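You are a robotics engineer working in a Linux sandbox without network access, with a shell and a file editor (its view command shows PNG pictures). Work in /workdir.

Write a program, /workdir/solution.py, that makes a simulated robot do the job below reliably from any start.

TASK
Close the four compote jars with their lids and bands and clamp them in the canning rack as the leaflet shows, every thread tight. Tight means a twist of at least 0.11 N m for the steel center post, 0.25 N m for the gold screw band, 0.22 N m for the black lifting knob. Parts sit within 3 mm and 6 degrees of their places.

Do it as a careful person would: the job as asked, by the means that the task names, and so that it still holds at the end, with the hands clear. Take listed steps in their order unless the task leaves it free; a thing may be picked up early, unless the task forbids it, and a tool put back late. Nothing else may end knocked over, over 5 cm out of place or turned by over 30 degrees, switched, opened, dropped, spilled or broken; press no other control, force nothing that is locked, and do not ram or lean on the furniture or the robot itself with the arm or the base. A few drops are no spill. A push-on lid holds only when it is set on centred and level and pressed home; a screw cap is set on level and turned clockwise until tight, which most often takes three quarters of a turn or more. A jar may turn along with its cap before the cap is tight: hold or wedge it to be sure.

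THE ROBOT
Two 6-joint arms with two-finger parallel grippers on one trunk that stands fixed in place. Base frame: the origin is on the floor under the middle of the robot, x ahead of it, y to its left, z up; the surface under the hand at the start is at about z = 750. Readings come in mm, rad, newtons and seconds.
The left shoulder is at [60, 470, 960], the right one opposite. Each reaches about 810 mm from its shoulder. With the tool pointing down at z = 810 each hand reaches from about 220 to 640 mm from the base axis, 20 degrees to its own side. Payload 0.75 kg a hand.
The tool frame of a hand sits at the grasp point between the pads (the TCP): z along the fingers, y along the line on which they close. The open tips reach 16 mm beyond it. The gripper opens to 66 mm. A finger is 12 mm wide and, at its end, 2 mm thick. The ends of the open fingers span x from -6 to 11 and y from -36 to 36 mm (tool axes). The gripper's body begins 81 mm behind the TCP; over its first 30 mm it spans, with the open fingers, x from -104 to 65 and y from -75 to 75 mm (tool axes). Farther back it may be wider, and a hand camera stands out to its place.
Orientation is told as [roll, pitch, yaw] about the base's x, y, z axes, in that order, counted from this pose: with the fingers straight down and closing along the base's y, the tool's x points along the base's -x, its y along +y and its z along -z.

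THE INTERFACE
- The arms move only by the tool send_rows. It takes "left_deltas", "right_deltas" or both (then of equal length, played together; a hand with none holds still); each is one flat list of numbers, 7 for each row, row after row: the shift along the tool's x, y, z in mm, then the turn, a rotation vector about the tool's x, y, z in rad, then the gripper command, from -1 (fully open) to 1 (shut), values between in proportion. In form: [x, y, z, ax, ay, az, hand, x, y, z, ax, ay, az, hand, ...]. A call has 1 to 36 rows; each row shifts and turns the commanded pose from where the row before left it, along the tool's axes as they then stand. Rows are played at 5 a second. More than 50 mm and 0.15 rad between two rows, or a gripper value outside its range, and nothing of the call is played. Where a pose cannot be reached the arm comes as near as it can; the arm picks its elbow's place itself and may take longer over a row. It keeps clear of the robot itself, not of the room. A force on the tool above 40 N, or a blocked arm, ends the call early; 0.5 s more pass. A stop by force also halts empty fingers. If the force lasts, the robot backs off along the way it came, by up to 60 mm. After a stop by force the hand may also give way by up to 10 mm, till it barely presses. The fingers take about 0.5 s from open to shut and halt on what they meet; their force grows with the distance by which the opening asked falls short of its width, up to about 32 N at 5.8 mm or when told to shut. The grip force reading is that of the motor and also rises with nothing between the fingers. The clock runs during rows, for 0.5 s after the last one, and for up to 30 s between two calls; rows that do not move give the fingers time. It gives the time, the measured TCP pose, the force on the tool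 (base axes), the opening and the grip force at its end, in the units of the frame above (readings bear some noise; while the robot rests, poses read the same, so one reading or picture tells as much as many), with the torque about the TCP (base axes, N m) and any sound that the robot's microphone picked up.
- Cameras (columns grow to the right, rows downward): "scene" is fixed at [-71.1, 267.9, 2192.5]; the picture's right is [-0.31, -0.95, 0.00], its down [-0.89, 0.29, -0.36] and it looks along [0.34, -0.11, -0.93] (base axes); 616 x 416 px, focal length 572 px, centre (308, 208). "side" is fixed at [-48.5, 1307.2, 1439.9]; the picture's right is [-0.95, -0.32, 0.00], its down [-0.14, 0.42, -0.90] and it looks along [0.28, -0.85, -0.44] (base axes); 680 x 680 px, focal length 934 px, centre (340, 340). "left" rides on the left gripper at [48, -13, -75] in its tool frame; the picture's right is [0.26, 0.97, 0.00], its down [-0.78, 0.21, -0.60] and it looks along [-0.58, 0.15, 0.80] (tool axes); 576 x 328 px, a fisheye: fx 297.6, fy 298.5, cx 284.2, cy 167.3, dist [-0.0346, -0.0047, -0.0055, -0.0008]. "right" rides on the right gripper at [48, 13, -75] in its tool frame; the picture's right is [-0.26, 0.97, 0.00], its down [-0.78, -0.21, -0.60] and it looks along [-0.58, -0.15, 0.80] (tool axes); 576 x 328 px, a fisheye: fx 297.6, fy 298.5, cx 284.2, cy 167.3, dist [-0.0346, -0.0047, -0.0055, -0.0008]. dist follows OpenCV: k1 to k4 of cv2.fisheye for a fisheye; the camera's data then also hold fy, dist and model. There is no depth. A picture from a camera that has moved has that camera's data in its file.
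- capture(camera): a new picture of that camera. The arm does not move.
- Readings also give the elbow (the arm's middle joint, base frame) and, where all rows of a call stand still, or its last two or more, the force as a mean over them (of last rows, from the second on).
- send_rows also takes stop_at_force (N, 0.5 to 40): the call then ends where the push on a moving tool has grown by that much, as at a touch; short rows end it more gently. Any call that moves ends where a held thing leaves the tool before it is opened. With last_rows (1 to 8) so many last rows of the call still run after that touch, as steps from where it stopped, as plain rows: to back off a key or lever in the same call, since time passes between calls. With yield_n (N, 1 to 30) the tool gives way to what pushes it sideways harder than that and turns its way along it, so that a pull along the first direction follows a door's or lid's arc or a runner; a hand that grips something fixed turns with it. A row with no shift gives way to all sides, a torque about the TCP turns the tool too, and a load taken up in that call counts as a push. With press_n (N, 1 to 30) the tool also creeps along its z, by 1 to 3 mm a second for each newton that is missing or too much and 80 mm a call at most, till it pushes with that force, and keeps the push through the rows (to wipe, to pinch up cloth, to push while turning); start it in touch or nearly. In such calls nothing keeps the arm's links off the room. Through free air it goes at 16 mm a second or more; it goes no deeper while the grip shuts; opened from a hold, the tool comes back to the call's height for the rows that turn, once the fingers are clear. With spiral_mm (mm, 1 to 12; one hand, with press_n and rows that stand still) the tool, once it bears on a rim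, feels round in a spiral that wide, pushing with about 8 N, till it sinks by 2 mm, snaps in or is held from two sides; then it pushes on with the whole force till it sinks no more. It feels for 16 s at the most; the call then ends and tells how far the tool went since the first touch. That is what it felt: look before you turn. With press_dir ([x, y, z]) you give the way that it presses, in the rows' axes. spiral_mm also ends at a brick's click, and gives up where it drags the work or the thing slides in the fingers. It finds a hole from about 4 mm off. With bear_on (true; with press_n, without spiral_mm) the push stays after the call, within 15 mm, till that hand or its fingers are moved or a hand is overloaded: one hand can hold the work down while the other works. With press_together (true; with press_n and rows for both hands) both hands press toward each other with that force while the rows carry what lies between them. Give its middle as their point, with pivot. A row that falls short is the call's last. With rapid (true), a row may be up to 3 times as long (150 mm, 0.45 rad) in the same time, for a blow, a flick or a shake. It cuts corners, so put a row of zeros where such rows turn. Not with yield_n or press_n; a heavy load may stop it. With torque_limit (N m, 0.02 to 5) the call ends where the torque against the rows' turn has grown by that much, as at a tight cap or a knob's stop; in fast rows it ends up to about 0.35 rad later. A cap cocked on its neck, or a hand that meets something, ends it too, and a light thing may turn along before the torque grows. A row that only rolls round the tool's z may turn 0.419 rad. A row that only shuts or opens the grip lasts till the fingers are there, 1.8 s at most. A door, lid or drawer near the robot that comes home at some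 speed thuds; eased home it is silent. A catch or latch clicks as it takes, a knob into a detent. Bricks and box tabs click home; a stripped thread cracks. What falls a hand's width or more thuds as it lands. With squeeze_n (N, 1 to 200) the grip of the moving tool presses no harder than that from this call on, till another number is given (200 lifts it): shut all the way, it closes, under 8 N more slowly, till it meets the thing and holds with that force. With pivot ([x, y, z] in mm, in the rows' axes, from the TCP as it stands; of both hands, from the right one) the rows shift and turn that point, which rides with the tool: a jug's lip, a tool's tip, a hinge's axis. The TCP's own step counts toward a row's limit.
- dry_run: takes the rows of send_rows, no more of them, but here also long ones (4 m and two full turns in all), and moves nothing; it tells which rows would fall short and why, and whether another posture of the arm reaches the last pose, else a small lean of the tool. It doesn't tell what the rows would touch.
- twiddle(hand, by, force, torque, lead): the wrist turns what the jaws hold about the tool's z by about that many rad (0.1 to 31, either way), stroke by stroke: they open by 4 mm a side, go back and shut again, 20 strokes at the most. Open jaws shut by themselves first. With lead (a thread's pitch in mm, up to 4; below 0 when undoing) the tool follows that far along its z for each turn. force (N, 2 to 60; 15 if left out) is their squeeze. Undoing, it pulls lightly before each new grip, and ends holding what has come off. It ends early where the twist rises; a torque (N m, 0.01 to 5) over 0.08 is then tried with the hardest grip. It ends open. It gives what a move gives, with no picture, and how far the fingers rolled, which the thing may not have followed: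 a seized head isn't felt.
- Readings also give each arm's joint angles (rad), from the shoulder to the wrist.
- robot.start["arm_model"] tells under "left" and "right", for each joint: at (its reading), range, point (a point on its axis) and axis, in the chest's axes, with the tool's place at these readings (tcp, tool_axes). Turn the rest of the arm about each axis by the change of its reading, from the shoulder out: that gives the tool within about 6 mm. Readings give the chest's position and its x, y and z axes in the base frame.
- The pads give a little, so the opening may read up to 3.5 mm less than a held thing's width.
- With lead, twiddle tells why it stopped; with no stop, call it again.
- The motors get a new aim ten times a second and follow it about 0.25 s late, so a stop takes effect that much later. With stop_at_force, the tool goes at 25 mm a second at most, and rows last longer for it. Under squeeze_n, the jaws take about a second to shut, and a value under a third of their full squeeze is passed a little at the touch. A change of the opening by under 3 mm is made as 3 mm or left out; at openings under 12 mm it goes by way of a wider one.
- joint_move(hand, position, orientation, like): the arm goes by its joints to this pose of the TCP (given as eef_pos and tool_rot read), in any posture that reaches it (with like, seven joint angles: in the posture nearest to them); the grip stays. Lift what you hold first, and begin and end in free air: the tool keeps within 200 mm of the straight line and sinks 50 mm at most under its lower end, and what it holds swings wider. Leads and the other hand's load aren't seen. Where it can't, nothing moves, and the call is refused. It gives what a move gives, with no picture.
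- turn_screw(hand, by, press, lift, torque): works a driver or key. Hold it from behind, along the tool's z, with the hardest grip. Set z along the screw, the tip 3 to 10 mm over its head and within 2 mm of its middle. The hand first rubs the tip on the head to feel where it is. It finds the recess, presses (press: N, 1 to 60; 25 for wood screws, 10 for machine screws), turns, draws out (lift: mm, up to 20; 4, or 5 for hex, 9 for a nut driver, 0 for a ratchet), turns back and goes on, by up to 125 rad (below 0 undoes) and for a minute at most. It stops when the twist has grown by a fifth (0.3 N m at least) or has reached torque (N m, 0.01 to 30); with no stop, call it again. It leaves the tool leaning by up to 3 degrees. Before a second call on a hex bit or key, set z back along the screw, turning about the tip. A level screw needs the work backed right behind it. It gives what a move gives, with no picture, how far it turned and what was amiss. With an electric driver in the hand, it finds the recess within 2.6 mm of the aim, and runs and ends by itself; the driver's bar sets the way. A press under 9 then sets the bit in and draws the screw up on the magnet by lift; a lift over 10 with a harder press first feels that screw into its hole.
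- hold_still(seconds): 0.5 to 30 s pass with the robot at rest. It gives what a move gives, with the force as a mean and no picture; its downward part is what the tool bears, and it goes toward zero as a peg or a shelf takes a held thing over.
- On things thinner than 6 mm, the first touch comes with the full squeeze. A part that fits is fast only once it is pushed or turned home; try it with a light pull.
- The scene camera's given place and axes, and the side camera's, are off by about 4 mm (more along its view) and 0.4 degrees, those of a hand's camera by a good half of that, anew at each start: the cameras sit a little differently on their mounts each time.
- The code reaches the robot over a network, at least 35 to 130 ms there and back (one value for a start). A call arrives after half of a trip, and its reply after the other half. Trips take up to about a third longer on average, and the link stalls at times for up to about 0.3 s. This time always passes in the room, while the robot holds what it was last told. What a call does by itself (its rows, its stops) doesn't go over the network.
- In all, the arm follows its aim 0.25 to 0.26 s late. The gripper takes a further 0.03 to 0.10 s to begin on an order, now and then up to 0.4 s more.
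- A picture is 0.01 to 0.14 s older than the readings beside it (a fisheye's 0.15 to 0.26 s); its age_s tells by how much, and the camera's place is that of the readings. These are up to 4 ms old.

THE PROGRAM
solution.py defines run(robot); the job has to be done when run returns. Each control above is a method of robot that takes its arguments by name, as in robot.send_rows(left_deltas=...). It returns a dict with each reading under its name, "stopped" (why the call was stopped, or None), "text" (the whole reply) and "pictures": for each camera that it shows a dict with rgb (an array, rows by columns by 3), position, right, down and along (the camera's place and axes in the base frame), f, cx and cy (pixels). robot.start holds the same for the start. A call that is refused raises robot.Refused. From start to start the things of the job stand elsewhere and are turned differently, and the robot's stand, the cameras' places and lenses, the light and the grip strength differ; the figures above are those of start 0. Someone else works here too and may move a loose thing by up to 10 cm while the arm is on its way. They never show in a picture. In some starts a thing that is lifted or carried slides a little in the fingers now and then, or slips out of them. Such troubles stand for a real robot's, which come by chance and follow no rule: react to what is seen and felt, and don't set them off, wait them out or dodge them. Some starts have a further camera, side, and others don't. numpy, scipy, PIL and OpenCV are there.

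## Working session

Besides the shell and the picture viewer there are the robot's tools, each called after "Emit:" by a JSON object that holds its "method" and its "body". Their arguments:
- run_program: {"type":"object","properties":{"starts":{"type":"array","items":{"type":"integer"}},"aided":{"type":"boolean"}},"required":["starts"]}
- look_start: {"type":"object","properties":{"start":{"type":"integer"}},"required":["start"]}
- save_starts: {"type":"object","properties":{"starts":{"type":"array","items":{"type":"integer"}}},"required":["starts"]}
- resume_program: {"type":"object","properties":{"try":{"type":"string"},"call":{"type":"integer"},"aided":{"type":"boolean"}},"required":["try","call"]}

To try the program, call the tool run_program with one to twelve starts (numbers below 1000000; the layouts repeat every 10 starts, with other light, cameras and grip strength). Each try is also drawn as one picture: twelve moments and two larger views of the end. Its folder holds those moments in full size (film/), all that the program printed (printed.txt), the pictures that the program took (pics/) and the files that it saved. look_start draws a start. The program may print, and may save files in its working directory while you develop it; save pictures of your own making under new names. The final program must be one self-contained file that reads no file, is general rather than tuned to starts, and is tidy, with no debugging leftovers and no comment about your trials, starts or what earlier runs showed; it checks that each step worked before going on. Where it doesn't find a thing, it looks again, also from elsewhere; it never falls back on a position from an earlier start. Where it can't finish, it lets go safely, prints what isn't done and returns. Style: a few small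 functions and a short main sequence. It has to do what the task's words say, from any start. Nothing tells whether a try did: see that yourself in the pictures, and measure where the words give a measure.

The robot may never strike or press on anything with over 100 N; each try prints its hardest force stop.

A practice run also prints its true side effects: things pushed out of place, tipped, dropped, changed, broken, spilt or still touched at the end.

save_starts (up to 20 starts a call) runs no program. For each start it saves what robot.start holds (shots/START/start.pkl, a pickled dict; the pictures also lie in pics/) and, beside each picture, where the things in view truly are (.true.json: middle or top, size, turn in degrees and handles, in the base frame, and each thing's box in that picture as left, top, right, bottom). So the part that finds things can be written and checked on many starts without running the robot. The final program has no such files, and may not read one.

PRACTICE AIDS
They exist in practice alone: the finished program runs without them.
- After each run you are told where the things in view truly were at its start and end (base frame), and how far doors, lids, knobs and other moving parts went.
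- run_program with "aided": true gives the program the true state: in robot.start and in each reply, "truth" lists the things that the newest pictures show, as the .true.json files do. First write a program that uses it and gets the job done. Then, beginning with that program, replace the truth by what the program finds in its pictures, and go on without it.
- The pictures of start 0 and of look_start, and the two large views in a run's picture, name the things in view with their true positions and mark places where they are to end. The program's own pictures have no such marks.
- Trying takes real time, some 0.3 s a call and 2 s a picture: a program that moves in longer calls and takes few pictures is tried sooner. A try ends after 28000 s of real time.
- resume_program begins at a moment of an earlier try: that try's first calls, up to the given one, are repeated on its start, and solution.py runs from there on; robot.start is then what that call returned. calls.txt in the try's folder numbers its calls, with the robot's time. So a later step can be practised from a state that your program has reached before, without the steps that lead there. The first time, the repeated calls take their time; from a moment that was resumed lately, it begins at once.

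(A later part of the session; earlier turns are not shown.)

```bash
cd /workdir; cat dev/vision.py dev/parts.py dev/survey.py
```

```text
from motion import *
from collections import namedtuple

def slopes(rgb):
    tone = cv2.GaussianBlur(np.sqrt(rgb + np.float32(8))*20, (0, 0), 0.8)
    return [cv2.Sobel(tone, cv2.CV_32F, *d, scale=1/8) for d in ((1, 0), (0, 1))]

def edge_maps(slope):
    """Edge strength, from 0 to 1, across each of eight directions."""
    xx, xy, yy = ((slope[i]*slope[j]).sum(2) for i, j in ((0, 0), (0, 1), (1, 1)))
    across = [np.sqrt(np.abs(np.cos(a)**2*xx + np.sin(2*a)*xy + np.sin(a)**2*yy)) for a in np.arange(8)*np.pi/8]
    return [cv2.GaussianBlur((np.maximum(e - across[k - 4], 0)/(e + 8)).astype(np.float32), (0, 0), 0.8) for k, e in enumerate(across)]

def colours(rgb):
    """Red over green, green over blue and brightness, all as logarithms."""
    L = np.log(rgb + np.float32(12))
    return np.stack([L[..., 0] - L[..., 1], L[..., 1] - L[..., 2], L.mean(-1)], -1)

class View:
    def __init__(self, picture):
        self.rgb = picture['rgb']
        axes = np.array([picture['right'], picture['down'], picture['along']]).T
        self.T = pose(picture['position'], Rotation.from_matrix(axes).as_matrix())
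        self.focal = np.array([picture['f'], picture.get('fy', picture['f'])])
        self.dist = picture.get('dist')
        self.centre = np.array([picture['cx'], picture['cy']]) - (0.5 if self.dist is None else 0)
        self.size = np.array(self.rgb.shape[1::-1])
        self.free = np.zeros(self.rgb.shape[:2], np.uint8)
        self.free[3:-3, 3:-3] = 1
        if self.dist is not None:
            v, u = np.indices(self.free.shape)
            self.free[np.hypot(u - self.centre[0], v - self.centre[1]) > 0.985*self.focal[0]] = 0
        self.slope = slopes(self.rgb)
        self.edge_maps = edge_maps(self.slope)

    def pixels(self, X):
        if self.dist is None:
            return X[..., :2]/X[..., 2:]*self.focal + self.centre
        r = np.hypot(X[..., 0], X[..., 1]) + 1e-9
        angle = np.minimum(np.arctan2(r, X[..., 2]), 1.5)
        bent = angle*np.polyval([*self.dist[::-1], 1], angle**2)
        return X[..., :2]*(bent/r)[..., None]*self.focal + self.centre

    def rays(self, uv):
        d = (np.asarray(uv, float) - self.centre)/self.focal
        if self.dist is None:
            return unit(np.concatenate([d, np.ones_like(d[..., :1])], -1))
        bent = angle = norm(d, axis=-1, keepdims=True) + 1e-9
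        for _ in range(8):
            angle = bent/np.polyval([*self.dist[::-1], 1], angle**2)
        return np.concatenate([d*np.sin(angle)/bent, np.cos(angle)], -1)

    def sample(self, image, uv, blend=cv2.INTER_LINEAR):
        flat = np.asarray(uv, np.float32).reshape(-1, 2)
        n = len(flat)
        flat = np.concatenate([flat, np.zeros((-n % 512 + 512, 2), np.float32)]).reshape(-1, 512, 2)
        out = cv2.remap(image, flat, None, blend)
        return out.reshape((-1,) + image.shape[2:])[:n].reshape(np.shape(uv)[:-1] + image.shape[2:])

    def sees(self, uv):
        return self.sample(self.free, uv, cv2.INTER_NEAREST) > 0

    def trace(self, X, D):
        """Pixels and picture normals of edge points X with directions D (camera frame)."""
        uv = self.pixels(X)
        return uv, unit(self.pixels(X + 0.05*D) - uv)[:, ::-1]*[1, -1]

    def match(self, uv, normal, span):
        """Offset along each normal to the likeliest edge, and that edge's strength."""
        steps = np.arange(-span - 0.5, span + 0.51, 0.5)
        tangent = normal[:, ::-1]*[1, -1]
        at = uv[:, None, None] + normal[:, None, None]*steps[:, None, None] + tangent[:, None, None]*np.array([-1., 0, 1])[:, None]
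        gx, gy = (self.sample(g, at).mean(2) for g in self.slope)
        power = norm(gx*normal[:, None, :1] + gy*normal[:, None, 1:], axis=2)
        cross = norm(gx*tangent[:, None, :1] + gy*tangent[:, None, 1:], axis=2)
        a, b, c = power[:, :-2], power[:, 1:-1], power[:, 2:]
        worth = ((b >= a) & (b > c) & (b > 2*cross[:, 1:-1]))*b/(b + 8)
        i = (worth*np.exp(-0.7*(steps[1:-1]/span)**2)).argmax(1)
        k = np.arange(len(uv))
        a, b, c = a[k, i], b[k, i], c[k, i]
        return steps[1:-1][i] + 0.25*np.clip((a - c)/np.minimum(a - 2*b + c, -1e-6), -1, 1), worth[k, i]

Solid = namedtuple('Solid', 'profile sides at turn', defaults=(0, (0, 0), 0))

def solid_edges(solid, eye):
    """Points and directions of the rims and outlines of a turned or six-sided solid that face the eye."""
    r, z = np.array(solid.profile, float).T
    base = np.array([*solid.at, 0.0])
    eye = eye - base
    dr, dz = np.diff(r), np.diff(z)
    P, D = [], []
    for k in range(1, len(r) - 1):
        n = 6*int(np.clip(r[k]/2.2, 2, 16))
        a = solid.turn + 2*np.pi*(np.arange(n) + 0.5)/n - np.pi/6
        facing = solid.turn + (np.arange(n)*6//n)*np.pi/3 if solid.sides else a
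        out = np.c_[np.cos(facing), np.sin(facing), 0*a]
        p = np.c_[np.cos(a), np.sin(a), 0*a]*(r[k]/np.cos(a - facing))[:, None] + [0, 0, z[k]]
        front = [((eye - p)*(out*dz[j] - [0, 0, dr[j]])).sum(1) > 0 for j in (k - 1, k)]
        convex = dr[k - 1]*dz[k] - dz[k - 1]*dr[k] > 0
        keep = front[0] | front[1] if convex else front[0] & front[1]
        P.append(p[keep])
        D.append(np.cross([0, 0, 1.0], out[keep]))
    for k in np.flatnonzero(dz > 5):
        if solid.sides:
            a = solid.turn + np.pi/6 + np.arange(6)*np.pi/3
            shown = lambda b: eye[0]*np.cos(b) + eye[1]*np.sin(b) > r[k]
            a, radius = a[shown(a - np.pi/6) | shown(a + np.pi/6)], r[k]/np.cos(np.pi/6)
        else:
            d = np.hypot(eye[0], eye[1])
            a, radius = np.arctan2(eye[1], eye[0]) + np.array([-1, 1] if d > 1.2*r[k] else [])*np.arccos(min(r[k]/d, 1)), r[k]
        for b in a:
            h = np.arange(z[k] + 1.5, z[k + 1] - 1, 3)
            P.append(np.c_[radius*np.cos(b) + 0*h, radius*np.sin(b) + 0*h, h])
            D.append(np.tile([0, 0, 1.0], (len(h), 1)))
    return np.concatenate(P) + base, np.concatenate(D)

def hidden(shape, P, eye, margin=-0.5):
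    """Which points P a shape hides from the eye (all in the shape's frame)."""
    out = np.zeros(len(P), bool)
    d = eye - P
    rise = np.where(np.abs(d[:, 2]) < 1e-6, 1e-6, d[:, 2])
    for solid in shape:
        for (r0, z0), (r1, z1) in zip(solid.profile, solid.profile[1:]):
            if z1 > z0:
                ends = np.sort([(z0 - min(margin, 0)/5 - P[:, 2])/rise, (z1 + min(margin, 0)/5 - P[:, 2])/rise], axis=0).clip(0, 1)
                flat = P[:, :2] - solid.at
                t = np.clip(-(flat*d[:, :2]).sum(1)/((d[:, :2]**2).sum(1) + 1e-9), *ends)
                near = flat + t[:, None]*d[:, :2]
                if solid.sides:
                    a = solid.turn + np.arange(3)*np.pi/3
                    size = np.abs(near @ [np.cos(a), np.sin(a)]).max(1)
                else:
                    size = norm(near, axis=1)
                out |= (ends[1] > ends[0]) & (size < min(r0, r1) + margin)
    return out

def edges(group, T, screens=()):
    """Visible edges of a group of (shape, pose) that stands at T in the camera's frame; screens hide them."""
    eye = inv(T)[:3, 3]
    P, D = [], []
    for shape, S in group:
        for solid in shape:
            p, d = solid_edges(solid, apply(inv(S), eye))
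            P.append(apply(S, p))
            D.append(d @ S[:3, :3].T)
    P, D = np.concatenate(P), np.concatenate(D)
    keep = np.ones(len(P), bool)
    for shape, S, margin in [(*g, -0.5) for g in group] + [(shape, inv(T) @ S, 2.0) for shape, S in screens]:
        keep &= ~hidden(shape, apply(inv(S), P), apply(inv(S), eye), margin)
    return P[keep], D[keep]

Fit = namedtuple('Fit', 'T share count spread')

def refine(view, model, T, prior, sigma, spans=(4, 3, 2, 1.5, 1.5)):
    """Move pose T (camera frame) till the edges of model(T) lie on the picture's."""
    stiff = 1/np.asarray(sigma, float)**2
    for span in spans:
        P, D = model(T)
        uv, normal = view.trace(apply(T, P), D @ T[:3, :3].T)
        keep = view.sees(uv)
        if keep.sum() < 8:
            return Fit(T, 0.0, 0, np.asarray(sigma, float))
        P, uv, normal = P[keep], uv[keep], normal[keep]
        miss, worth = view.match(uv, normal, span)
        X = apply(T, P)
        G = np.stack([((view.pixels(X + 0.01*axis) - uv)*normal).sum(1)*100 for axis in T[:3, :3].T], 1)
        J = np.c_[G, np.cross(P, G)]
        step = np.zeros(6)
        for _ in range(4):
            left = miss - J @ step
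            weight = worth/(1 + (left/(0.3*span))**2)**2*2
            H = J.T @ (J*weight[:, None]) + np.diag(stiff)
            step = np.linalg.solve(H, J.T @ (weight*miss) - stiff*offset(inv(prior) @ T))
        T = T @ nudge(step)
    good = (np.abs(left) < 0.7) & (worth > 0.2)
    return Fit(T, good.mean(), int(good.sum()), np.sqrt(np.diag(inv(H))))

def slide(view, model, T, reach):
    """Best place for the model's outline within reach (pixels): its score and the pose that puts it there."""
    P, D = model(T)
    uv, normal = view.trace(apply(T, P), D @ T[:3, :3].T)
    keep = view.sees(uv)
    if keep.sum() < 8:
        return 0.0, T
    bins = np.round(np.arctan2(normal[:, 1], normal[:, 0])*8/np.pi).astype(int) % 8
    maps = [np.pad(np.where(view.free, m, 0.1), reach, constant_values=0.1) for m in view.edge_maps]
    total = sum(maps[b][v:v + 2*reach + 1, u:u + 2*reach + 1] for (u, v), b in zip(np.round(uv[keep]).astype(int), bins[keep]))
    best = np.array(np.unravel_index(total.argmax(), total.shape))[::-1] - reach
    middle = apply(T, P[keep].mean(0))
    shift = view.rays(view.pixels(middle) + best)*norm(middle) - middle
    return total.max()/(keep.sum() + 8), pose(shift) @ T

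def search(view, group, guesses, sigma, reach=0, screens=()):
    """Fit a group to the picture from guesses at its pose (base frame), trying places within reach (pixels) of each."""
    back, eye = inv(view.T), view.T[:3, 3]
    screens = [(shape, back @ S) for shape, S in screens]
    model = lambda T: edges(group, T, screens)
    starts = []
    for W in guesses:
        score, T = slide(view, model, back @ W, reach) if reach else (0, back @ W)
        if reach:
            middle = edges(group, back @ W)[0].mean(0)
            was, now = apply(W, middle) - eye, apply(view.T @ T, middle) - eye
            T = back @ pose(now*was[2]/min(now[2], -1) - was) @ W
        starts.append((score, T))
    starts.sort(key=lambda start: -start[0])
    fits = [refine(view, model, T, T, sigma, (6, 5, 4, 3, 3, 2, 2, 1.5)) for _, T in starts[:4]]
    best = max(fits, key=lambda fit: fit.share*fit.count/(fit.count + 20))
    return best._replace(T=view.T @ best.T)
from vision import *

def finger_edges(gap):
    ends = [((-1.43, 0, 16.2), (-19.04, 4.63, -35), 22), ((0.5, 0.04, 16.2), (6.2, 0.04, 16.2), 6),
            ((8.34, 1.69, 16.2), (14.07, 11.27, -10), 16)]
    P = np.concatenate([np.linspace(a, b, n + 1)[1:] for a, b, n in ends]) + [0, gap/2, 0]
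    D = np.concatenate([np.tile(unit(np.subtract(b, a)), (n, 1)) for a, b, n in ends])
    return np.r_[P, P*[1, -1, 1]], np.r_[D, D*[1, -1, 1]]

FINGER = np.array([(-1.5, 0, 16.2), (8.4, 0, 16.2), (8.4, 1.8, 16.2), (17, 16, -21), (24, 26, -36), (24, 26, -60),
                   (-27.6, 30, -60), (-27.6, 6.9, -60)])

def mask_fingers(view, mount, gap):
    for side in (1, -1):
        P = (FINGER + [0, gap/2, 0])*[1, side, 1]
        outline = view.pixels(apply(inv(mount), np.linspace(P, np.roll(P, -1, 0), 9, axis=1).reshape(-1, 3)))
        cv2.fillPoly(view.free, [np.round(outline).astype(np.int32)], 0)
    view.free = cv2.erode(view.free, np.ones((7, 7), np.uint8))

def calibrate(view, given, gap):
    model = lambda T: finger_edges(gap)
    T = max((slide(view, model, pose([0, 0, dz]) @ inv(given), 16) for dz in range(-4, 5, 2)), key=lambda s: s[0])[1]
    return refine(view, model, T, inv(given), [2.2]*3 + [0.004]*3, (6, 4, 3, 2, 1.5))

TABLE, BOARD = 750.0, 762.0
DECK, POCKET = 18.3, 53.2

def around(radius, turn=0.0):
    return [(radius*np.cos(a), radius*np.sin(a)) for a in turn + np.arange(4)*np.pi/2]

Kind = namedtuple('Kind', 'name count radius height width opening tips period clear shape')
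KINDS = {kind.name: kind for kind in (
    Kind('rack', 1, 85, DECK, 6, 26, DECK + 3, np.pi/2, 0.7,
         [Solid([(85, 1), (85, DECK), (0, DECK)]), Solid([(2.9, DECK), (2.9, DECK + 9), (0, DECK + 9)])]
         + [Solid([(29, DECK), (27.3, DECK), (27.3, DECK - 2)], 6, at, k*np.pi/2) for k, at in enumerate(around(POCKET))]),
    Kind('plate', 1, 78, 15, 26, 44, 5.5, np.pi/2, 0.75,
         [Solid([(78, 0), (78, 3), (0, 3)]), Solid([(0, 3), (13, 3), (13, 15), (3.1, 15), (3.1, 10)])]
         + [Solid([(12, 3), (10.75, 3), (10.75, 0)], 0, at) for at in around(53.3, np.pi/4)]),
    Kind('band', 4, 27, 20.3, 54, 66, 6, 0, 0.82, [Solid([(0, 0), (27, 0), (27, 20.3), (16.7, 20.3), (16.7, 18)])]),
    Kind('lid', 4, 22, 14, 44, 60, 5.5, 0, 0.72, [Solid([(0, 7.1), (22, 7.1), (22, 12), (0, 14)])]),
    Kind('collar', 1, 11, 13, 22, 40, 3, 0, 0.72, [Solid([(0, 0), (10.8, 0), (10.8, 13), (3.6, 13), (3.6, 5)])]),
    Kind('knob', 1, 17, 25, 34, 52, 10, 0, 0.45, [Solid([(0, 13), (16.4, 13), (16.4, 22.5), (14, 25), (0, 25)])]),
    Kind('jar', 4, 29, 62, 50, 66, 29, np.pi/3, 0.6,
         [Solid([(0, 4.5), (25, 4.5), (25, 45.5), (0, 52)], 6), Solid([(17.7, 46), (17.7, 55), (0, 55)])]),
    Kind('post', 1, 10.5, 96, 18, 38, 34, np.pi/3, 0.55,
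         [Solid([(0, 0.6), (9, 0.6), (9, 59.2), (8.2, 60), (0, 60)], 6), Solid([(3, 60), (3, 95.6), (2.3, 96.3), (0, 96.3)])]))}

class Thing:
    """A part and the pose of its foot."""

    def __init__(self, kind, T, score=1.0):
        self.kind, self.T, self.score = kind, T, score

    @property
    def centre(self):
        return apply(self.T, [0, 0, self.kind.height/2])

    @property
    def tilt(self):
        return np.arccos(np.clip(self.T[2, 2], -1, 1))

    @property
    def top(self):
        return self.centre[2] + self.kind.height/2*abs(self.T[2, 2]) + self.kind.radius*np.sin(self.tilt)
from parts import *

class Plan:
    """The scene camera's picture, laid flat just above the board, and where each kind of thing may lie in it."""
    CELL, HEIGHT = 2.0, 775.0

    def __init__(self, view, shift):
        self.eye, self.shift = view.T[:3, 3], shift
        self.xy = np.stack(np.meshgrid(np.arange(150, 820, self.CELL), np.arange(-760, 800, self.CELL), indexing='ij'), -1)
        uv = view.pixels(apply(inv(view.T), np.dstack([self.xy, np.full(self.xy.shape[:2], self.HEIGHT)])))
        rgb = view.sample(view.rgb, uv)
        self.edge_maps, colour = edge_maps(slopes(rgb)), colours(rgb)
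        middle = colour[(np.abs(self.xy - [470, 50]) < [130, 300]).all(2)]
        self.red, self.yellow, self.bright = np.moveaxis(colour - np.median(middle[middle[:, 0] > np.percentile(middle[:, 0], 40)], 0), 2, 0)
        self.brown = (np.abs(self.red) < 0.075) & (np.abs(self.yellow) < 0.07)
        _, labels, stats, _ = cv2.connectedComponentsWithStats(cv2.morphologyEx(np.uint8(self.brown), cv2.MORPH_OPEN, np.ones((7, 7))))
        board = self.xy[labels == 1 + stats[1:, cv2.CC_STAT_AREA].argmax()]
        self.board = cv2.boxPoints(cv2.minAreaRect(np.float32(self.at_height(board, BOARD))))

    def at_height(self, xy, z):
        return self.eye[:2] + (xy - self.eye[:2])*(z - self.eye[2])/(self.HEIGHT - self.eye[2])

    def kernel(self, radius):
        n = int(radius/self.CELL) + 3
        v, u = np.mgrid[-n:n + 1, -n:n + 1]*self.CELL
        return np.hypot(u, v), np.round(np.arctan2(v, u)*8/np.pi) % 8

    def ring(self, image, inner, outer):
        """Mean of the image between two radii about each place."""
        r, _ = self.kernel(outer)
        k = np.float32((r >= inner) & (r <= outer))
        return cv2.filter2D(np.float32(image), -1, k/k.sum())

    def rim(self, radius):
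        """How well a circle about each place follows edges."""
        r, bins = self.kernel(radius)
        k = np.float32(np.maximum(1 - np.abs(r - radius)/self.CELL, 0))
        return sum(cv2.filter2D(m, -1, k*(bins == b)) for b, m in enumerate(self.edge_maps))/k.sum()

    def likelihood(self, name):
        ramp = lambda image, a, b: np.clip((image - a)/(b - a), 0, 1)
        grey = ramp(self.red, -0.08, -0.14)
        if name in ('rack', 'plate'):
            radius = 85 if name == 'rack' else 78
            return self.rim(radius)*self.ring(grey, 0, radius - 4)
        if name == 'lid':
            return self.rim(21)*self.ring(ramp(self.red, -0.22, -0.28), 0, 17)
        if name == 'band':
            hollow = ramp(self.ring(self.bright, 18, 24) - self.ring(self.bright, 0, 10), -0.1, 0.2)
            return (self.rim(26) + self.rim(16.5))/2*hollow*ramp(self.ring(self.yellow, 18, 26), -0.1, 0.05)
        if name == 'jar':
            filled = np.max([ramp(self.yellow, 0.05, 0.15), ramp(self.red - self.yellow, 0, 0.1)*(self.yellow < -0.1),
                             ramp(self.bright, 0.15, 0.35)], 0)
            return self.rim(27)*self.ring(~self.brown, 0, 26)**2*ramp(self.ring(filled, 0, 24), -0.1, 0.5)
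        if name == 'knob':
            return self.rim(16)*self.ring(grey*ramp(self.bright, 0.05, -0.2), 0, 13)
        if name == 'collar':
            return self.ring(ramp(self.red, 0.1, 0.35)*ramp(self.yellow, -0.22, -0.12), 0, 11)*(1 - self.ring(self.red > 0.15, 17, 23))*0.6
        return self.ring(grey, 0, 9)*self.ring(self.brown, 22, 30)**2*0.6

    def find(self, name, count, taken):
        """The likeliest things of a kind, best first, away from those that are taken."""
        kind = KINDS[name]
        xy = self.at_height(self.xy, BOARD + kind.height*0.7)
        score = self.likelihood(name)*((xy > self.board.min(0) - [45, 110]) & (xy < self.board.max(0) + [65, 110])).all(2)
        found, new = [], taken
        for _ in range(count):
            for thing in new:
                for z in (BOARD, thing.top):
                    seen = self.eye[:2] + (thing.centre[:2] - self.shift - self.eye[:2])*(self.HEIGHT - self.eye[2])/(z - self.eye[2])
                    cell = np.round((seen - self.xy[0, 0])/self.CELL).astype(int)
                    cv2.circle(score, cell[::-1].tolist(), int((thing.kind.radius + 0.5*kind.radius)/self.CELL), 0, -1)
            best = np.unravel_index(score.argmax(), score.shape)
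            new = [Thing(kind, pose([*(xy[best] + self.shift), BOARD]), score[best])]
            found += new
        return found
```

```bash
cd /workdir; cat dev/dbg.py dev/rec.py dev/state.py dev/off.py dev/fm.py; cat tmp/t11.py; cat tmp/t8.py; ls runs; ls runs/010_start14 | head -30; ls runs/010_start14/state
```

```text
"""development-only logging"""
import numpy as np, cv2, os
robot=None; count=[0]
def fmt(x):
    if isinstance(x,(float,np.floating)): return f'{x:.2f}'
    if isinstance(x,np.ndarray): return '['+' '.join(f'{v:.1f}' if abs(v)>=9.95 else f'{v:.2f}' for v in x.ravel())+']'
    return str(x)
def log(*a):
    if robot is not None: robot.log(*map(fmt,a))
def show(view,group,fit,tag,screens=()):
    if robot is None: return
    from vision import edges,inv,apply
    T=inv(view.T)@fit.T;P,D=edges(group,T,[(s,inv(view.T)@S) for s,S in screens]);uv=view.pixels(apply(T,P))
    im=cv2.resize((255*(view.rgb/255.)**.8).astype(np.uint8),None,fx=2,fy=2,interpolation=cv2.INTER_CUBIC)
    for q in uv[view.sees(uv)]: cv2.circle(im,tuple(np.round(q*2+.5).astype(int).tolist()),1,(0,255,0),-1)
    im=im[::-1,::-1,::-1].copy();cv2.putText(im,f'{robot.n} {tag} {fit.share:.2f}',(300,24),0,.9,(255,255,0),2)
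    os.makedirs('fits',exist_ok=True);cv2.imwrite(f'fits/{robot.n:04d}_{tag}.jpg',im,[cv2.IMWRITE_JPEG_QUALITY,85])
"""records every call of the robot for offline study"""
import pickle,time,sys,builtins
import numpy as np
np.set_printoptions(precision=2,suppress=True,linewidth=200)
class Rec:
    def __init__(s,robot):
        s._r=robot; s.start=robot.start; s.Refused=robot.Refused; s.calls=[]; s.n=0; s.f=open('log.txt','w'); s.extra={}; s.t0=time.time()
        s.pk=open('calls.pkl','wb'); pickle.dump(('start',{},robot.start,None),s.pk)
    def __getattr__(s,name):
        def f(**k):
            t=time.time()
            o=getattr(s._r,name)(**k); s.n+=1
            pickle.dump((name,k,o,dict(s.extra)),s.pk); s.pk.flush()
            return o
        return f
    def log(s,*a):
        print(f'[{s.n}]',*a,*([f't={time.time()-s.t0:.0f}'] if str(a[0]).startswith('===') else []),file=s.f,flush=True)
def load(run):
    run=run+("*" if "start" not in run else "")
    import glob
    f=open(glob.glob(f'/workdir/runs/{run}/calls.pkl')[0],'rb');out=[]
    while True:
        try: out.append(pickle.load(f))
        except EOFError: return out
def notes(o):
    return [l for l in o['text'].split('\n') if not l.startswith(('left','right','chest','time_s','stops so'))] or ''
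"""dev only: checkpoints of the job's state, for resume_program"""
import pickle,os,glob
def save(job,robot,tag):
    keep=[(o,o.robot,getattr(o,'view',None)) for o in [job]+job.hands]
    for o,_,_ in keep: o.robot=None; o.view=None
    os.makedirs('state',exist_ok=True); pickle.dump(job,open(f'state/{robot.n:04d}_{tag}.pkl','wb'))
    for o,r,v in keep: o.robot=r; o.view=v
def restore(robot,run,n):
    job=pickle.load(open(glob.glob(f'/workdir/runs/{run}/state/{n:04d}_*.pkl')[0],'rb'))
    for o in [job]+job.hands: o.robot=robot
    robot.n=n
    return job
"""offline helpers"""
from parts import *; from rec import *; from mont import mont
def toolpose(o,s): return pose(o[s+'_eef_pos'],Rotation.from_euler('xyz',o[s+'_tool_rot']).as_matrix()@DOWN)
def shots(run):
    c=load(run);st=c[0][2];M={};last=st;truth=st.get('truth')
    for s in('left','right'):
        v=View(st['pictures'][s]);f=calibrate(v,inv(toolpose(st,s))@v.T,st[s+'_finger_gap']);M[s]=inv(f.T)
    out=[]
    for i,(n,k,o,e) in enumerate(c):
        if 'left_eef_pos' in o: last=o
        if n=='capture' and k['camera'] in M:
            s=k['camera'];v=View(o['pictures'][s]);v.gap=last[s+'_finger_gap'];mask_fingers(v,M[s],v.gap)
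            v.mount=M[s];v.tool=toolpose(last,s);v.T=v.tool@M[s];v.side=s;v.tag=e.get('tag');v.truth=o.get('truth');v.i=i;v.run=run;v.extra=e
            out.append(v)
    return out
def draw(v,pts=(),scale=2,gamma=.7,crop=None,text=''):
    im=cv2.resize((255*(v.rgb/255.)**gamma).astype(np.uint8),None,fx=scale,fy=scale,interpolation=cv2.INTER_CUBIC)
    for uv,col in pts:
        for q in uv: cv2.circle(im,tuple(np.round((q+.5)*scale-.5).astype(int)),1,col,-1)
    if crop is not None:
        c=np.clip(np.round(crop[0]),crop[1],v.size-crop[1]).astype(int);h=crop[1]
        im=im[(c[1]-h)*scale:(c[1]+h)*scale,(c[0]-h)*scale:(c[0]+h)*scale]
    if v.dist is not None: im=im[::-1,::-1].copy()
    cv2.putText(im,text,(3,14),0,.5,(0,255,255),1)
    return im
import sys,glob,cv2; sys.path.insert(0,'/workdir/dev')
from mont import mont
run=glob.glob('/workdir/runs/'+sys.argv[1]+'*')[0]
fs=[f for n in sys.argv[4:] for f in sorted(glob.glob(f'{run}/fits/{n}*.jpg'))]
mont([cv2.imread(f)[...,::-1] for f in fs],int(sys.argv[2]),float(sys.argv[3]))
import sys; sys.path.insert(0,'/workdir/dev')
from off import *
c=load(sys.argv[1]);side=sys.argv[2]
class R: start=c[0][2]
a=Arm(R,side);cmd=None;prev=None
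for i,(n,k,o,e) in enumerate(c):
    if n=='joint_move' and k['hand']==side: cmd=pose(k['position'],Rotation.from_euler('xyz',k['orientation']).as_matrix()@DOWN)
    elif n=='send_rows' and side+'_deltas' in k:
        for r in np.reshape(k[side+'_deltas'],(-1,7)): cmd=cmd@nudge(r[:6])
    else: continue
    a.note(o);aim=np.degrees(a.inverse(cmd));q=np.degrees(a.read);ja=np.degrees(o[side+'_joint angles'])
    if prev is not None and int(sys.argv[3])<=i<=int(sys.argv[4]): print(i,'daim',np.array2string(aim-prev[0],formatter={'all':lambda x:f'{x:6.2f}'}),'dq',np.array2string(q-prev[1],formatter={'all':lambda x:f'{x:6.2f}'}),'lag',np.array2string(aim-q,formatter={'all':lambda x:f'{x:5.2f}'}),'q2 %.1f'%q[2])
    prev=aim,q
import sys; sys.path.insert(0,'/workdir/dev')
from off import *
import pickle,os
from scipy.optimize import least_squares
def ring(r,n,turn=0): return [(r*np.cos(turn+k*2*np.pi/n),r*np.sin(turn+k*2*np.pi/n)) for k in range(n)]
SH={
'jar':(lambda g:[Solid([(0,g[0]),(25,g[0]),(25,g[1]),(g[2],g[3]),(0,g[3])],6),Solid([(g[4],g[5]-5),(g[4],g[5]),(0,g[5])]),],[3,46,22,49,17.5,55],62),
'lid':(lambda g:[Solid([(0,g[0]),(22,g[0]),(22,g[1]),(0,14)])],[7,12],14),
'band':(lambda g:[Solid([(0,0),(27,0),(27,g[0]),(g[1],g[0]),(g[1],g[0]-2)])],[21,17],21),
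'plate':(lambda g:[Solid([(0,0),(78,0),(78,g[0]),(0,g[0])]),Solid([(0,g[0]),(g[1],g[0]),(g[1],g[5]),(g[2],g[5]),(g[2],10)])]+[Solid([(g[3]+1,g[0]),(g[3],g[0]),(g[3],0)],0,a) for a in ring(g[4],4,np.pi/4)],[3,14,3.5,10,53,15],15),
'collar':(lambda g:[Solid([(0,0),(11,0),(11,g[0]),(g[1],g[0]),(g[1],5)])],[13,3.5],13),
'post':(lambda g:[Solid([(0,0),(9,0),(9,g[0]),(0,g[0])],6),Solid([(g[1],g[0]),(g[1],g[2]),(0,g[2])])],[60,3,96],96),
'knob':(lambda g:[Solid([(0,g[0]),(g[3],g[0]),(g[3],g[1]),(g[2],25),(0,25)])],[13,23,14,16],25),
}
def kind(name):
    for k in('lid','band','plate','collar','post','knob','jar'):
        if k in name: return k
if __name__=='__main__':
  if not os.path.exists('tmp/views.pkl'):
    V=[v for r in('006_start1','006_start11','006_start14') for v in shots(r)]
    for v in V: v.tone=v.slope=None
    pickle.dump(V,open('tmp/views.pkl','wb'))
  V=pickle.load(open('tmp/views.pkl','rb'))
  K=sys.argv[1];make,g,H=SH[K];g=np.array(g,float);g0=g.copy()
  items=[]
  for v in V:
    if kind(v.tag)!=K: continue
    v.tone=cv2.GaussianBlur(np.sqrt(v.rgb+np.float32(8))*20,(0,0),.8);v.slope=[cv2.Sobel(v.tone,cv2.CV_32F,*d,scale=1/8) for d in((1,0),(0,1))]
    t=min((t for t in v.truth if kind(t['name'])==K),key=lambda t:np.linalg.norm(np.array(t['centre'])-apply(v.tool,[0,0,60])))
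    if t['tilt']>3: continue
    W=pose(np.array(t['centre'])-[0,0,H/2],rot_z(np.radians(t['yaw'])));T0=inv(v.T)@W
    model=lambda T:edges([(make(g),np.eye(4))],T)
    s,T=max((slide(v,model,pose(T0[:3,3]*k,T0[:3,:3])@pose(R=rot_z(a)),45) for k in(.94,1,1.06) for a in ((0,np.pi/6) if K in('jar','post') else (0,np.pi/4) if K=='plate' else (0,))),key=lambda s:s[0])
    f=refine(v,model,T,T,[6,6,6,.04,.04,.1],(5,4,3,2,1.5,1.5));items.append([v,f.T,W,T,s])
  for it in range(4):
    obs=[]
    for m in items:
        v=m[0];f=refine(v,lambda T:edges([(make(g),np.eye(4))],T),m[1],m[3],[6,6,6,.04,.04,.1],(2.5,2,1.5));m[1]=f.T;m[5:]=[f]
    # dimension step by coordinate search on the summed squared misses after refit
    for j in range(len(g)):
        c=[]
        ds=np.array([-1,-.5,0,.5,1])*(1.5 if it<2 else .6)
        for d in ds:
            gg=g.copy();gg[j]+=d;tot=0
            for m in items[:14]:
                v=m[0];model=lambda T:edges([(make(gg),np.eye(4))],T)
                f=refine(v,model,m[1],m[3],[6,6,6,.04,.04,.1],(2.5,1.5))
                P,D=model(f.T);uv,n=v.trace(apply(f.T,P),D@f.T[:3,:3].T);k=v.sees(uv)
                if k.sum()>8: miss,w=v.match(uv[k],n[k],3);tot+=np.mean(w/(1+(miss/.6)**2))
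            c.append(tot)
        c=np.array(c);w=np.exp((c-c.max())/(.01*c.max()));g[j]+=(w*ds).sum()/w.sum()
    print(K,g)
  ims=[]
  for v,T,W,_,s,f in items:
    d=inv(W)@v.T@T;print(v.run[-2:],v.i,v.side[0],round(s,2),round(f.share,2),f.count,'d',(v.T@T)[:3,3]-W[:3,3],np.degrees(rotvec((v.T@T)[:3,:3]@W[:3,:3].T)),'sp',f.spread[:3],np.degrees(f.spread[3:]))
    P,D=edges([(make(g),np.eye(4))],T);uv=v.pixels(apply(T,P))
    ims.append(draw(v,[(uv[v.sees(uv)],(0,255,0))],2 if K=='plate' else 3,.8,(uv.mean(0),150 if K=='plate' else 75),f'{v.i} {f.share:.2f}'))
  mont(ims[::max(1,len(ims)//6)][:6],6,.48 if K=='plate' else .64,f'tmp/fit_{K}.png')
002_start0
003_start7
004_start8
005_start8
006_start1
006_start11
006_start14
007_start18
008_start11
008_start12
008_start6
009_start1
009_start8
010_start1
010_start14
calls.pkl
calls.txt
film
film.png
fits
log.txt
pics
printed.txt
solution.py
state
0025_prepared.pkl
0067_post.pkl
0222_jar.pkl
0270_jar.pkl
0328_jar.pkl
0380_jar.pkl
0440_lid.pkl
0473_lid.pkl
0530_lid.pkl
0573_lid.pkl
0647_band.pkl
0864_band.pkl
0998_band.pkl
```

```bash
cd /workdir; cat runs/010_start14/printed.txt | tail -20; sed -n 1,400p runs/010_start14/log.txt | cut -c1-220 | awk 'NR>=150 && NR<=330'
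```

```text
in
    job.fit(name)
    ~~~~~~~^^^^^^
  File "/workdir/dev/job.py", line 328, in fit
    self.insert(seat, step)
    ~~~~~~~~~~~^^^^^^^^^^^^
  File "/workdir/dev/job.py", line 276, in insert
    raise Trouble(f'the {name} does not go onto its seat')
hand.Trouble: the band does not go onto its seat

[196]   rack [-0.09 -0.06 -0.13 0.01 0.00 0.11] 0.98 179 at [459.1 -149.0 762.3] [-0.09 -0.04 4.48]
[196]   sighted post [0.24 0.94 -0.63 0.39 -0.05 -1.87] 0.61 104
[197]   gripped True 17.60 [0.05 0.06 49.5] [-0.20 0.80 0.00]
[199]     roll -2.39 0.03 lag [0.01 -0.12 -0.27 0.20 0.51 0.30] p [460.1 -149.0 832.8]
[200]     roll -2.19 0.02 lag [0.01 -0.13 -0.29 0.21 0.51 0.47] p [460.0 -149.1 832.7]
[201]     roll -1.99 0.04 lag [0.02 -0.12 -0.30 0.21 0.49 0.53] p [460.0 -149.3 832.7]
[202]     roll -1.79 -0.01 lag [0.00 -0.12 -0.27 0.21 0.40 0.66] p [459.8 -149.2 832.9]
[203]     roll -1.59 0.02 lag [0.01 -0.12 -0.28 0.18 0.40 0.42] p [459.7 -149.3 832.8]
[204]     roll -1.39 0.01 lag [0.01 -0.10 -0.35 0.19 0.42 0.71] p [459.5 -149.5 832.7]
[205]     roll -1.19 0.02 lag [0.00 -0.09 -0.36 0.20 0.41 0.36] p [459.4 -149.5 832.7]
[206]     roll -0.99 0.01 lag [-0.01 -0.10 -0.37 0.20 0.42 0.32] p [459.4 -149.4 832.6]
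[207]     roll -0.79 0.04 lag [0.00 -0.07 -0.39 0.21 0.38 0.61] p [459.2 -149.7 832.7]
[208]     roll -0.59 0.02 lag [0.00 -0.05 -0.46 0.20 0.41 0.53] p [459.1 -149.7 832.6]
[209]     roll -0.39 0.06 lag [-0.04 -0.09 -0.38 0.22 0.28 0.38] p [458.8 -149.5 832.6]
[210]     roll -0.19 0.07 lag [-0.06 -0.08 -0.38 0.22 0.29 0.37] p [458.8 -149.4 832.6]
[211]     roll 0.01 0.09 lag [-0.08 -0.12 -0.36 0.22 0.31 0.60] p [458.7 -149.2 832.4]
[212]     roll 0.20 0.12 lag [-0.08 -0.16 -0.33 0.21 0.30 1.06] p [458.7 -149.1 832.2]
[213]     roll 0.26 0.16 lag [-0.09 -0.16 -0.33 0.22 0.31 1.14] p [458.7 -149.1 832.2]
[214]     roll 0.32 0.17 lag [-0.08 -0.17 -0.32 0.21 0.33 1.06] p [458.8 -149.0 832.1]
[215]     roll 0.37 0.20 lag [-0.09 -0.17 -0.32 0.22 0.32 1.68] p [458.8 -149.1 832.1]
[216]     roll 0.43 0.17 lag [-0.09 -0.18 -0.31 0.22 0.33 1.51] p [458.8 -149.0 832.1]
[217]     roll 0.49 0.22 lag [-0.10 -0.17 -0.35 0.23 0.40 1.48] p [458.8 -148.9 832.0]
[218]     roll 0.54 0.28 lag [-0.11 -0.22 -0.25 0.23 0.23 2.08] p [458.6 -149.0 832.1]
[218]   stroke 3 True [0.51 -0.82 0.04 0.90 -0.72 -178.7] 17.80 None
[222]   rack [-0.69 -0.19 -0.53 0.07 0.10 -0.18] 0.95 231 at [458.5 -149.2 761.8] [-0.02 0.06 4.30]
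[222]   sighted post [0.08 0.30 0.58 0.39 0.10 0.08] 0.66 115
[222] === fit jar t=413
[223] travel right [300.0 -620.0 1020.0] safe 916.62 err [-1.18 0.19 4.86] None
[224] survey plate(541,345)0.56 band(544,-256)0.64 band(452,-274)0.63 band(456,-356)0.57 band(548,-390)0.54 lid(346,-406)0.67 lid(375,-260)0.66 lid(304,-194)0.52 lid(300,-24)0.50 collar(306,-100)0.59 knob(611,-283)0.40 j
[225] travel left [371.7 112.5 884.0] safe 862.00 err [-1.22 -1.11 1.85] None
[226]   upright jar [367.1 106.4 762.0] 0.63 117
[226] move aside jar left [367.3 106.4 793.0] to [381.4 -9.65] tilt 0.33
[227] travel left [367.9 105.9 854.1] safe 862.13 err [1.03 0.79 0.66] None
[228]   again [0.34 -0.18 0.35] 0.66 124
[232]   gripped True 49.70 [0.20 0.10 44.2] [-0.30 -0.10 3.30]
[233] travel left [381.4 -9.71 828.2] safe 848.84 err [-4.18 4.09 -8.71] None
[234]   held [0.26 -0.39 -0.74 0.30 0.08 0.06] 0.67 100 at [-0.18 0.16 45.0] gap 49.70
[236]   set down [0.39 0.29 0.20] [-2.30 1.30 -0.80]
[240] travel left [300.0 620.0 1020.0] safe 862.00 err [1.23 -0.90 9.50] None
[241] travel right [381.4 -9.65 884.0] safe 916.62 err [-3.71 -0.28 -0.60] None
[242]   upright jar [390.3 -6.63 761.1] 0.66 123
[242]   yellow -0.58
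[243] travel right [390.3 -5.82 853.2] safe 861.20 err [-2.27 0.81 -2.39] None
[244]   again [0.01 0.26 0.84] 0.72 135
[256]   gripped True 49.70 [1.64 0.14 46.6] [3.60 5.50 0.30]
[256]   span [None] room 14.94
[257] travel right [510.3 -144.5 848.8] safe 952.86 err [3.23 0.74 0.28] None
[258]   held [0.62 0.39 0.18 0.01 0.21 -0.03] 0.72 113 at [0.90 -0.07 46.5] gap 49.70
[258]   rack [0.76 -0.32 -0.23 0.06 -0.07 0.12] 0.69 139 at [459.2 -149.5 761.5] [0.04 -0.01 4.42]
[259]   lined up True [0.01 0.01 21.5 -0.16 0.35 -0.10]
[260]   held [0.03 0.02 0.01 0.04 -0.04 -0.08] 0.71 112 at [0.86 -0.07 46.5] gap 49.70
[260]   rack [-0.48 0.04 0.84 -0.04 0.00 0.02] 0.69 157 at [458.8 -149.5 762.4] [0.00 -0.01 4.44]
[261]   lined up True [-0.24 -0.28 18.3 -0.07 0.28 -0.20]
[262]   enter 14.00 [0.72 1.52 12.6 0.49 -0.00 0.19] [-1.90 -1.30 -1.10]
[263]   enter 11.50 [-0.35 0.82 11.4 0.41 0.01 0.09] [-1.00 -1.80 0.10]
[264]   down [-0.40 0.90 3.11 0.64 -0.17 -0.14] [-1.40 -0.30 -0.30]
[265]   press [-0.48 0.98 0.43 0.73 -0.16 -0.14] [0.50 0.00 5.30]
[266]   press [-0.37 0.93 0.28 0.80 -0.08 -0.18] [-2.00 -1.50 5.70]
[270]   rack [0.14 -0.03 -0.60 0.04 0.15 -0.16] 0.65 251 at [458.9 -149.5 761.8] [0.04 0.15 4.28]
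[270]   sighted jar [-0.89 0.18 0.86 -0.75 1.14 0.04] 0.57 106
[270] === fit jar t=502
[272] travel right [300.0 -620.0 1020.0] safe 916.64 err [0.51 -1.54 8.12] None
[273] survey plate(541,345)0.56 band(544,-256)0.64 band(452,-274)0.63 band(456,-356)0.57 band(548,-390)0.53 lid(375,-258)0.67 lid(346,-404)0.67 lid(304,-194)0.52 lid(300,-24)0.50 collar(306,-100)0.58 knob(611,-283)0.39 j
[274] travel left [481.2 137.9 884.0] safe 862.00 err [-4.44 -0.44 -0.31] None
[275]   upright jar [476.7 130.1 762.7] 0.68 127
[275] move aside jar left [477.0 130.1 793.7] to [381.1 -9.62] tilt 0.55
[276] travel left [477.5 129.5 855.0] safe 862.96 err [2.97 1.71 2.58] None
[277]   again [0.16 -0.62 -0.18] 0.66 123
[290]   gripped True 49.70 [-0.75 -1.25 45.1] [2.20 -2.00 0.50]
[291] travel left [380.7 -8.99 829.1] safe 849.66 err [-1.36 -2.62 -0.85] None
[292]   held [-0.25 1.25 0.06 1.11 0.26 0.36] 0.72 108 at [0.50 -0.65 45.0] gap 49.70
[296]   set down [1.56 0.27 0.83] [-1.50 0.50 4.00]
[300] travel left [300.0 620.0 1020.0] safe 862.00 err [-2.84 -4.13 2.34] None
[301] travel right [381.1 -9.62 884.0] safe 916.64 err [-1.63 -3.10 -3.82] None
[302]   upright jar [391.8 -7.08 762.0] 0.66 124
[302]   yellow 0.82
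[303] travel right [392.4 -6.49 854.1] safe 862.06 err [-3.18 2.15 -1.16] None
[304]   again [-0.45 -0.56 -0.26] 0.67 126
[309]   gripped True 49.70 [0.34 0.25 44.7] [-1.60 -3.70 3.90]
[309]   span [None] room 12.35
[310] travel right [455.5 -97.1 847.0] safe 950.97 err [0.69 -0.86 -0.71] None
[311]   held [0.87 0.29 0.91 0.04 -0.87 -0.46] 0.59 91 at [-0.55 -0.19 43.8] gap 49.70
[311]   rack [0.18 -0.06 -0.86 -0.28 0.26 0.04] 0.58 172 at [459.1 -149.6 760.9] [-0.25 0.39 4.32]
[312]   lined up True [0.72 -0.15 20.8 0.27 -0.10 -0.14]
[313]   held [-0.21 0.06 -0.65 -0.25 1.36 0.38] 0.75 113 at [-0.42 -0.03 44.5] gap 49.70
[313]   rack [0.29 0.04 0.57 0.06 -0.15 0.02] 0.58 186 at [459.4 -149.5 761.5] [-0.19 0.24 4.34]
[319]   lined up True [0.24 0.04 18.5 -0.11 -0.27 0.04]
[320]   enter 14.00 [-1.92 1.59 16.1 0.16 0.24 -0.04] [-0.70 0.40 -1.20]
[321]   enter 11.50 [-0.56 -0.01 11.2 -0.31 -0.17 0.28] [-2.80 -3.30 -0.70]
[322]   down [-1.14 0.58 5.94 -0.22 -0.22 0.07] [-1.80 -1.50 0.10]
[323]   down [-0.88 0.43 1.86 -0.26 -0.40 -0.11] [-3.50 -3.50 0.40]
[324]   press [-0.86 0.50 1.78 -0.26 -0.40 -0.11] [-4.10 -1.80 7.10]
[328]   rack [0.22 0.00 0.30 -0.12 0.00 -0.28] 0.61 330 at [459.6 -149.5 761.8] [-0.31 0.24 4.06]
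[328]   sighted jar [-0.99 0.24 1.40 0.18 0.46 0.43] 0.71 133
[328] === fit jar t=595
[329] travel right [300.0 -620.0 1020.0] safe 916.69 err [0.16 -0.29 7.40] None
[330] survey plate(541,345)0.56 band(544,-256)0.64 band(452,-274)0.62 band(456,-356)0.58 band(548,-390)0.54 lid(346,-406)0.67 lid(375,-258)0.67 lid(304,-194)0.52 lid(300,-24)0.50 collar(306,-100)0.59 knob(611,-283)0.41 j
[331] travel left [426.5 218.1 884.0] safe 862.00 err [-0.53 -0.86 3.49] None
[332]   upright jar [419.1 213.7 761.1] 0.70 129
[332] move aside jar left [418.9 213.5 792.1] to [380.8 -9.72] tilt 0.59
[333] travel left [419.6 213.4 853.4] safe 861.41 err [4.13 -1.01 3.10] None
[334]   again [-0.09 -0.10 0.59] 0.68 128
[340]   gripped True 49.70 [0.56 -0.35 44.4] [0.30 -1.20 0.40]
[341] travel left [381.5 -10.2 828.4] safe 848.99 err [-0.09 -0.03 -2.79] None
[342]   held [0.22 0.21 -0.18 0.16 0.29 0.01] 0.64 99 at [0.48 0.23 44.6] gap 49.70
[344]   set down [1.01 2.06 -0.02] [-0.20 0.90 10.1]
[348] travel left [300.0 620.0 1020.0] safe 862.00 err [-7.15 -5.27 -1.74] None
[349] travel right [380.8 -9.72 884.0] safe 916.69 err [-0.95 -0.01 0.47] None
[350]   upright jar [389.8 -4.60 761.7] 0.73 136
[350]   yellow -0.59
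[351] travel right [390.4 -4.25 853.8] safe 861.77 err [-2.95 0.77 -2.14] None
[352]   again [0.82 0.87 0.01] 0.59 111
[364]   gripped True 49.70 [0.97 -0.11 44.9] [-2.70 -3.10 3.20]
[364]   span [None] room 12.37
[365] travel right [408.0 -152.1 847.4] safe 951.23 err [-0.07 -1.01 -0.47] None
[366]   held [-0.87 -0.51 0.33 -0.03 0.39 0.13] 0.78 118 at [1.98 -0.13 44.6] gap 49.70
[366]   rack [0.40 0.82 -0.68 0.20 -0.34 0.36] 0.61 222 at [459.9 -148.6 761.1] [-0.10 -0.10 4.43]
[367]   lined up True [0.15 -0.46 20.0 -0.05 -0.01 -0.24]
[368]   held [-0.08 0.02 0.03 0.02 0.08 0.03] 0.67 102 at [2.04 -0.07 44.6] gap 49.70
[368]   rack [0.03 -0.21 0.11 -0.19 -0.02 -0.17] 0.61 233 at [460.0 -148.8 761.2] [-0.29 -0.12 4.26]
[371]   lined up True [-0.36 0.16 16.9 0.32 -0.00 0.26]
[372]   enter 14.00 [0.53 0.61 14.5 0.35 -0.18 -0.24] [-1.20 -0.70 -0.60]
[373]   enter 11.50 [-0.14 0.07 12.3 0.17 0.04 -0.25] [-0.40 -0.80 -0.50]
[374]   down [0.26 0.45 6.68 0.15 0.06 -0.20] [-0.90 -1.20 0.80]
[375]   down [0.39 1.02 1.83 0.14 -0.05 -0.08] [-0.50 -0.60 3.70]
[376]   press [0.38 1.01 1.75 0.13 -0.04 -0.08] [2.50 1.00 9.10]
[380]   rack [-0.12 0.18 -0.16 0.21 -0.04 0.02] 0.62 401 at [459.9 -148.7 761.0] [-0.08 -0.15 4.28]
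[380]   sighted jar [-0.06 0.48 1.64 -0.19 0.77 0.00] 0.67 126
[380] === fit jar t=666
[381] travel right [300.0 -620.0 1020.0] safe 915.88 err [-0.61 1.55 3.91] None
[382] survey plate(541,345)0.56 band(544,-256)0.64 band(452,-274)0.63 band(456,-356)0.57 band(548,-390)0.54 lid(346,-404)0.67 lid(375,-258)0.67 lid(304,-194)0.52 lid(300,-24)0.51 collar(306,-100)0.59 knob(611,-283)0.39 j
[383] travel left [326.7 372.6 884.0] safe 862.00 err [7.54 -3.87 7.59] None
[384]   upright jar [324.0 368.5 762.4] 0.79 111
[384] move aside jar left [324.2 368.5 793.4] to [380.9 -9.68] tilt 0.32
[385] travel left [324.9 368.1 854.6] safe 862.59 err [-1.34 -0.25 1.36] None
[386]   again [0.03 -0.39 -0.12] 0.76 142
[392]   gripped True 49.70 [1.00 0.04 44.6] [0.10 -0.50 1.10]
[393] travel left [381.0 -10.3 828.6] safe 849.17 err [-0.54 -0.21 -4.40] None
[394]   held [0.05 -0.62 -0.62 -0.20 1.23 -0.02] 0.70 106 at [0.65 -0.56 45.2] gap 49.70
[401]   set down [1.37 -2.04 1.18] [0.50 0.00 0.00]
[405] travel left [300.0 620.0 1020.0] safe 862.00 err [-4.49 -2.87 2.83] None
[406] travel right [380.9 -9.68 884.0] safe 915.88 err [-2.03 -0.89 -0.29] None
[407]   upright jar [391.6 -10.4 762.1] 0.67 126
[407]   yellow 0.82
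[408] travel right [392.3 -9.82 854.2] safe 862.23 err [0.41 0.55 0.65] None
[409]   again [-0.25 -0.32 0.33] 0.77 144
[413]   gripped True 49.70 [0.77 -0.06 44.0] [-1.00 -3.20 5.80]
[413]   span [None] room 1.16
[414] travel right [464.0 -200.9 845.6] safe 949.47 err [1.49 -2.54 -0.22] None
[415]   held [0.59 0.53 -0.50 0.10 0.54 0.11] 0.73 109 at [-0.01 0.14 44.5] gap 49.70
[415]   rack [-0.92 0.32 -0.24 0.27 0.13 0.13] 0.57 190 at [458.9 -148.4 760.8] [0.18 -0.01 4.41]
[416]   lined up True [-0.16 -0.60 20.3 -0.10 0.10 0.01]
[417]   held [0.11 -0.01 -0.02 -0.06 -0.08 -0.05] 0.63 95 at [-0.10 0.08 44.5] gap 49.70
[417]   rack [-0.19 -0.09 -0.08 -0.13 0.05 0.07] 0.50 170 at [458.7 -148.5 760.7] [0.05 0.04 4.48]
[431]   lined up False [0.95 0.07 18.6 0.30 -0.38 0.35]
[432]   enter 14.00 [0.68 -1.39 14.5 -0.15 -0.18 0.05] [-1.90 -0.80 -0.20]
[433]   enter 11.50 [1.07 -0.24 13.9 0.18 -0.24 0.14] [-2.10 -1.30 4.40]
[434]   down [-0.95 -0.24 6.14 0.20 0.46 -0.29] [-2.40 -1.40 0.10]
[435]   down [-0.66 -0.09 2.00 0.19 0.50 -0.03] [-1.80 -1.60 3.40]
[436]   press [-0.17 -0.20 1.93 0.13 0.38 -0.10] [-1.50 -1.90 8.40]
[440]   rack [0.26 -0.27 0.05 0.03 -0.24 -0.11] 0.57 338 at [459.0 -148.8 760.8] [0.09 -0.21 4.37]
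[440]   sighted jar [-1.90 -1.32 2.20 -1.16 2.76 0.14] 0.63 117
[440] === fit lid t=753
[441] travel right [300.0 -620.0 1020.0] safe 915.58 err [0.94 -1.33 6.40] None
[442] survey plate(541,345)0.56 band(544,-256)0.64 band(452,-274)0.63 band(456,-356)0.57 band(548,-390)0.53 lid(346,-406)0.67 lid(375,-260)0.67 lid(304,-194)0.51 lid(300,-24)0.51 collar(306,-100)0.58 knob(611,-283)0.40
[443] travel right [346.5 -406.5 836.0] safe 815.00 err [0.60 0.27 1.24] None
[444]   upright lid [346.9 -402.8 763.6] 0.80 65
[445] travel right [347.6 -402.6 813.1] safe 815.73 err [-0.14 -0.11 -0.39] None
[446]   again [-0.17 -0.03 -0.90] 0.84 68
[454]   gripped True 43.20 [0.10 0.07 21.6] [2.30 -0.90 -0.10]
[454]   span [None] room 13.27
[455] travel right [511.9 -145.0 870.6] safe 924.38 err [-3.63 0.10 -3.03] None
[456]   held [0.53 0.13 0.67 -0.23 0.08 0.00] 0.86 55 at [-0.44 -0.02 20.9] gap 43.20
[456]   rack [0.24 -0.64 -0.05 -0.03 0.08 -0.23] 0.52 169 at [459.3 -149.4 760.7] [0.06 -0.13 4.14]
[462]   lined up True [-0.75 -1.28 11.0 -0.56 0.41 -0.03]
[463]   held [0.11 0.00 -0.11 0.16 -0.19 -0.00] 0.91 58 at [-0.55 -0.04 21.0] gap 43.20
[463]   rack [-0.16 0.06 1.13 -0.28 0.24 -0.31] 0.53 153 at [459.1 -149.4 761.9] [-0.23 0.10 3.83]
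[466]   lined up True [-0.16 0.02 9.06 0.45 -0.17 -0.26]
[467]   enter 5.50 [-0.57 -0.51 2.29 -0.03 0.18 0.27] [-4.90 -3.40 0.20]
[468]   enter 3 [-0.57 -0.51 2.29 -0.03 0.18 0.27] [-3.20 -1.80 1.10]
[469]   press [0.05 0.07 1.99 0.14 0.04 0.16] [0.30 0.80 14.7]
```

```bash
cd /workdir; ls start0/pics start0; cat start0/pics/000_scene.json | head -40; ls shots | head -30; ls shots/0 shots/0/pics
```

```text
start0:
pics

start0/pics:
000_left.json
000_left.png
000_right.json
000_right.png
000_scene.json
000_scene.png
000_side.json
000_side.png
{"position": [-71.1, 267.9, 2192.5], "right": [-0.3113, -0.9503, 0.0], "down": [-0.8868, 0.2905, -0.3596], "along": [0.3417, -0.1119, -0.9331], "f": 571.5, "cx": 308.0, "cy": 208.0, "age_s": 0.068}0
1
10
11
12
13
14
15
16
17
18
19
2
3
4
5
6
7
8
9
shots/0:
pics
start.pkl

shots/0/pics:
000_left.json
000_left.png
000_left.true.json
000_right.json
000_right.png
000_right.true.json
000_scene.json
000_scene.png
000_scene.true.json
000_side.json
000_side.png
000_side.true.json
```

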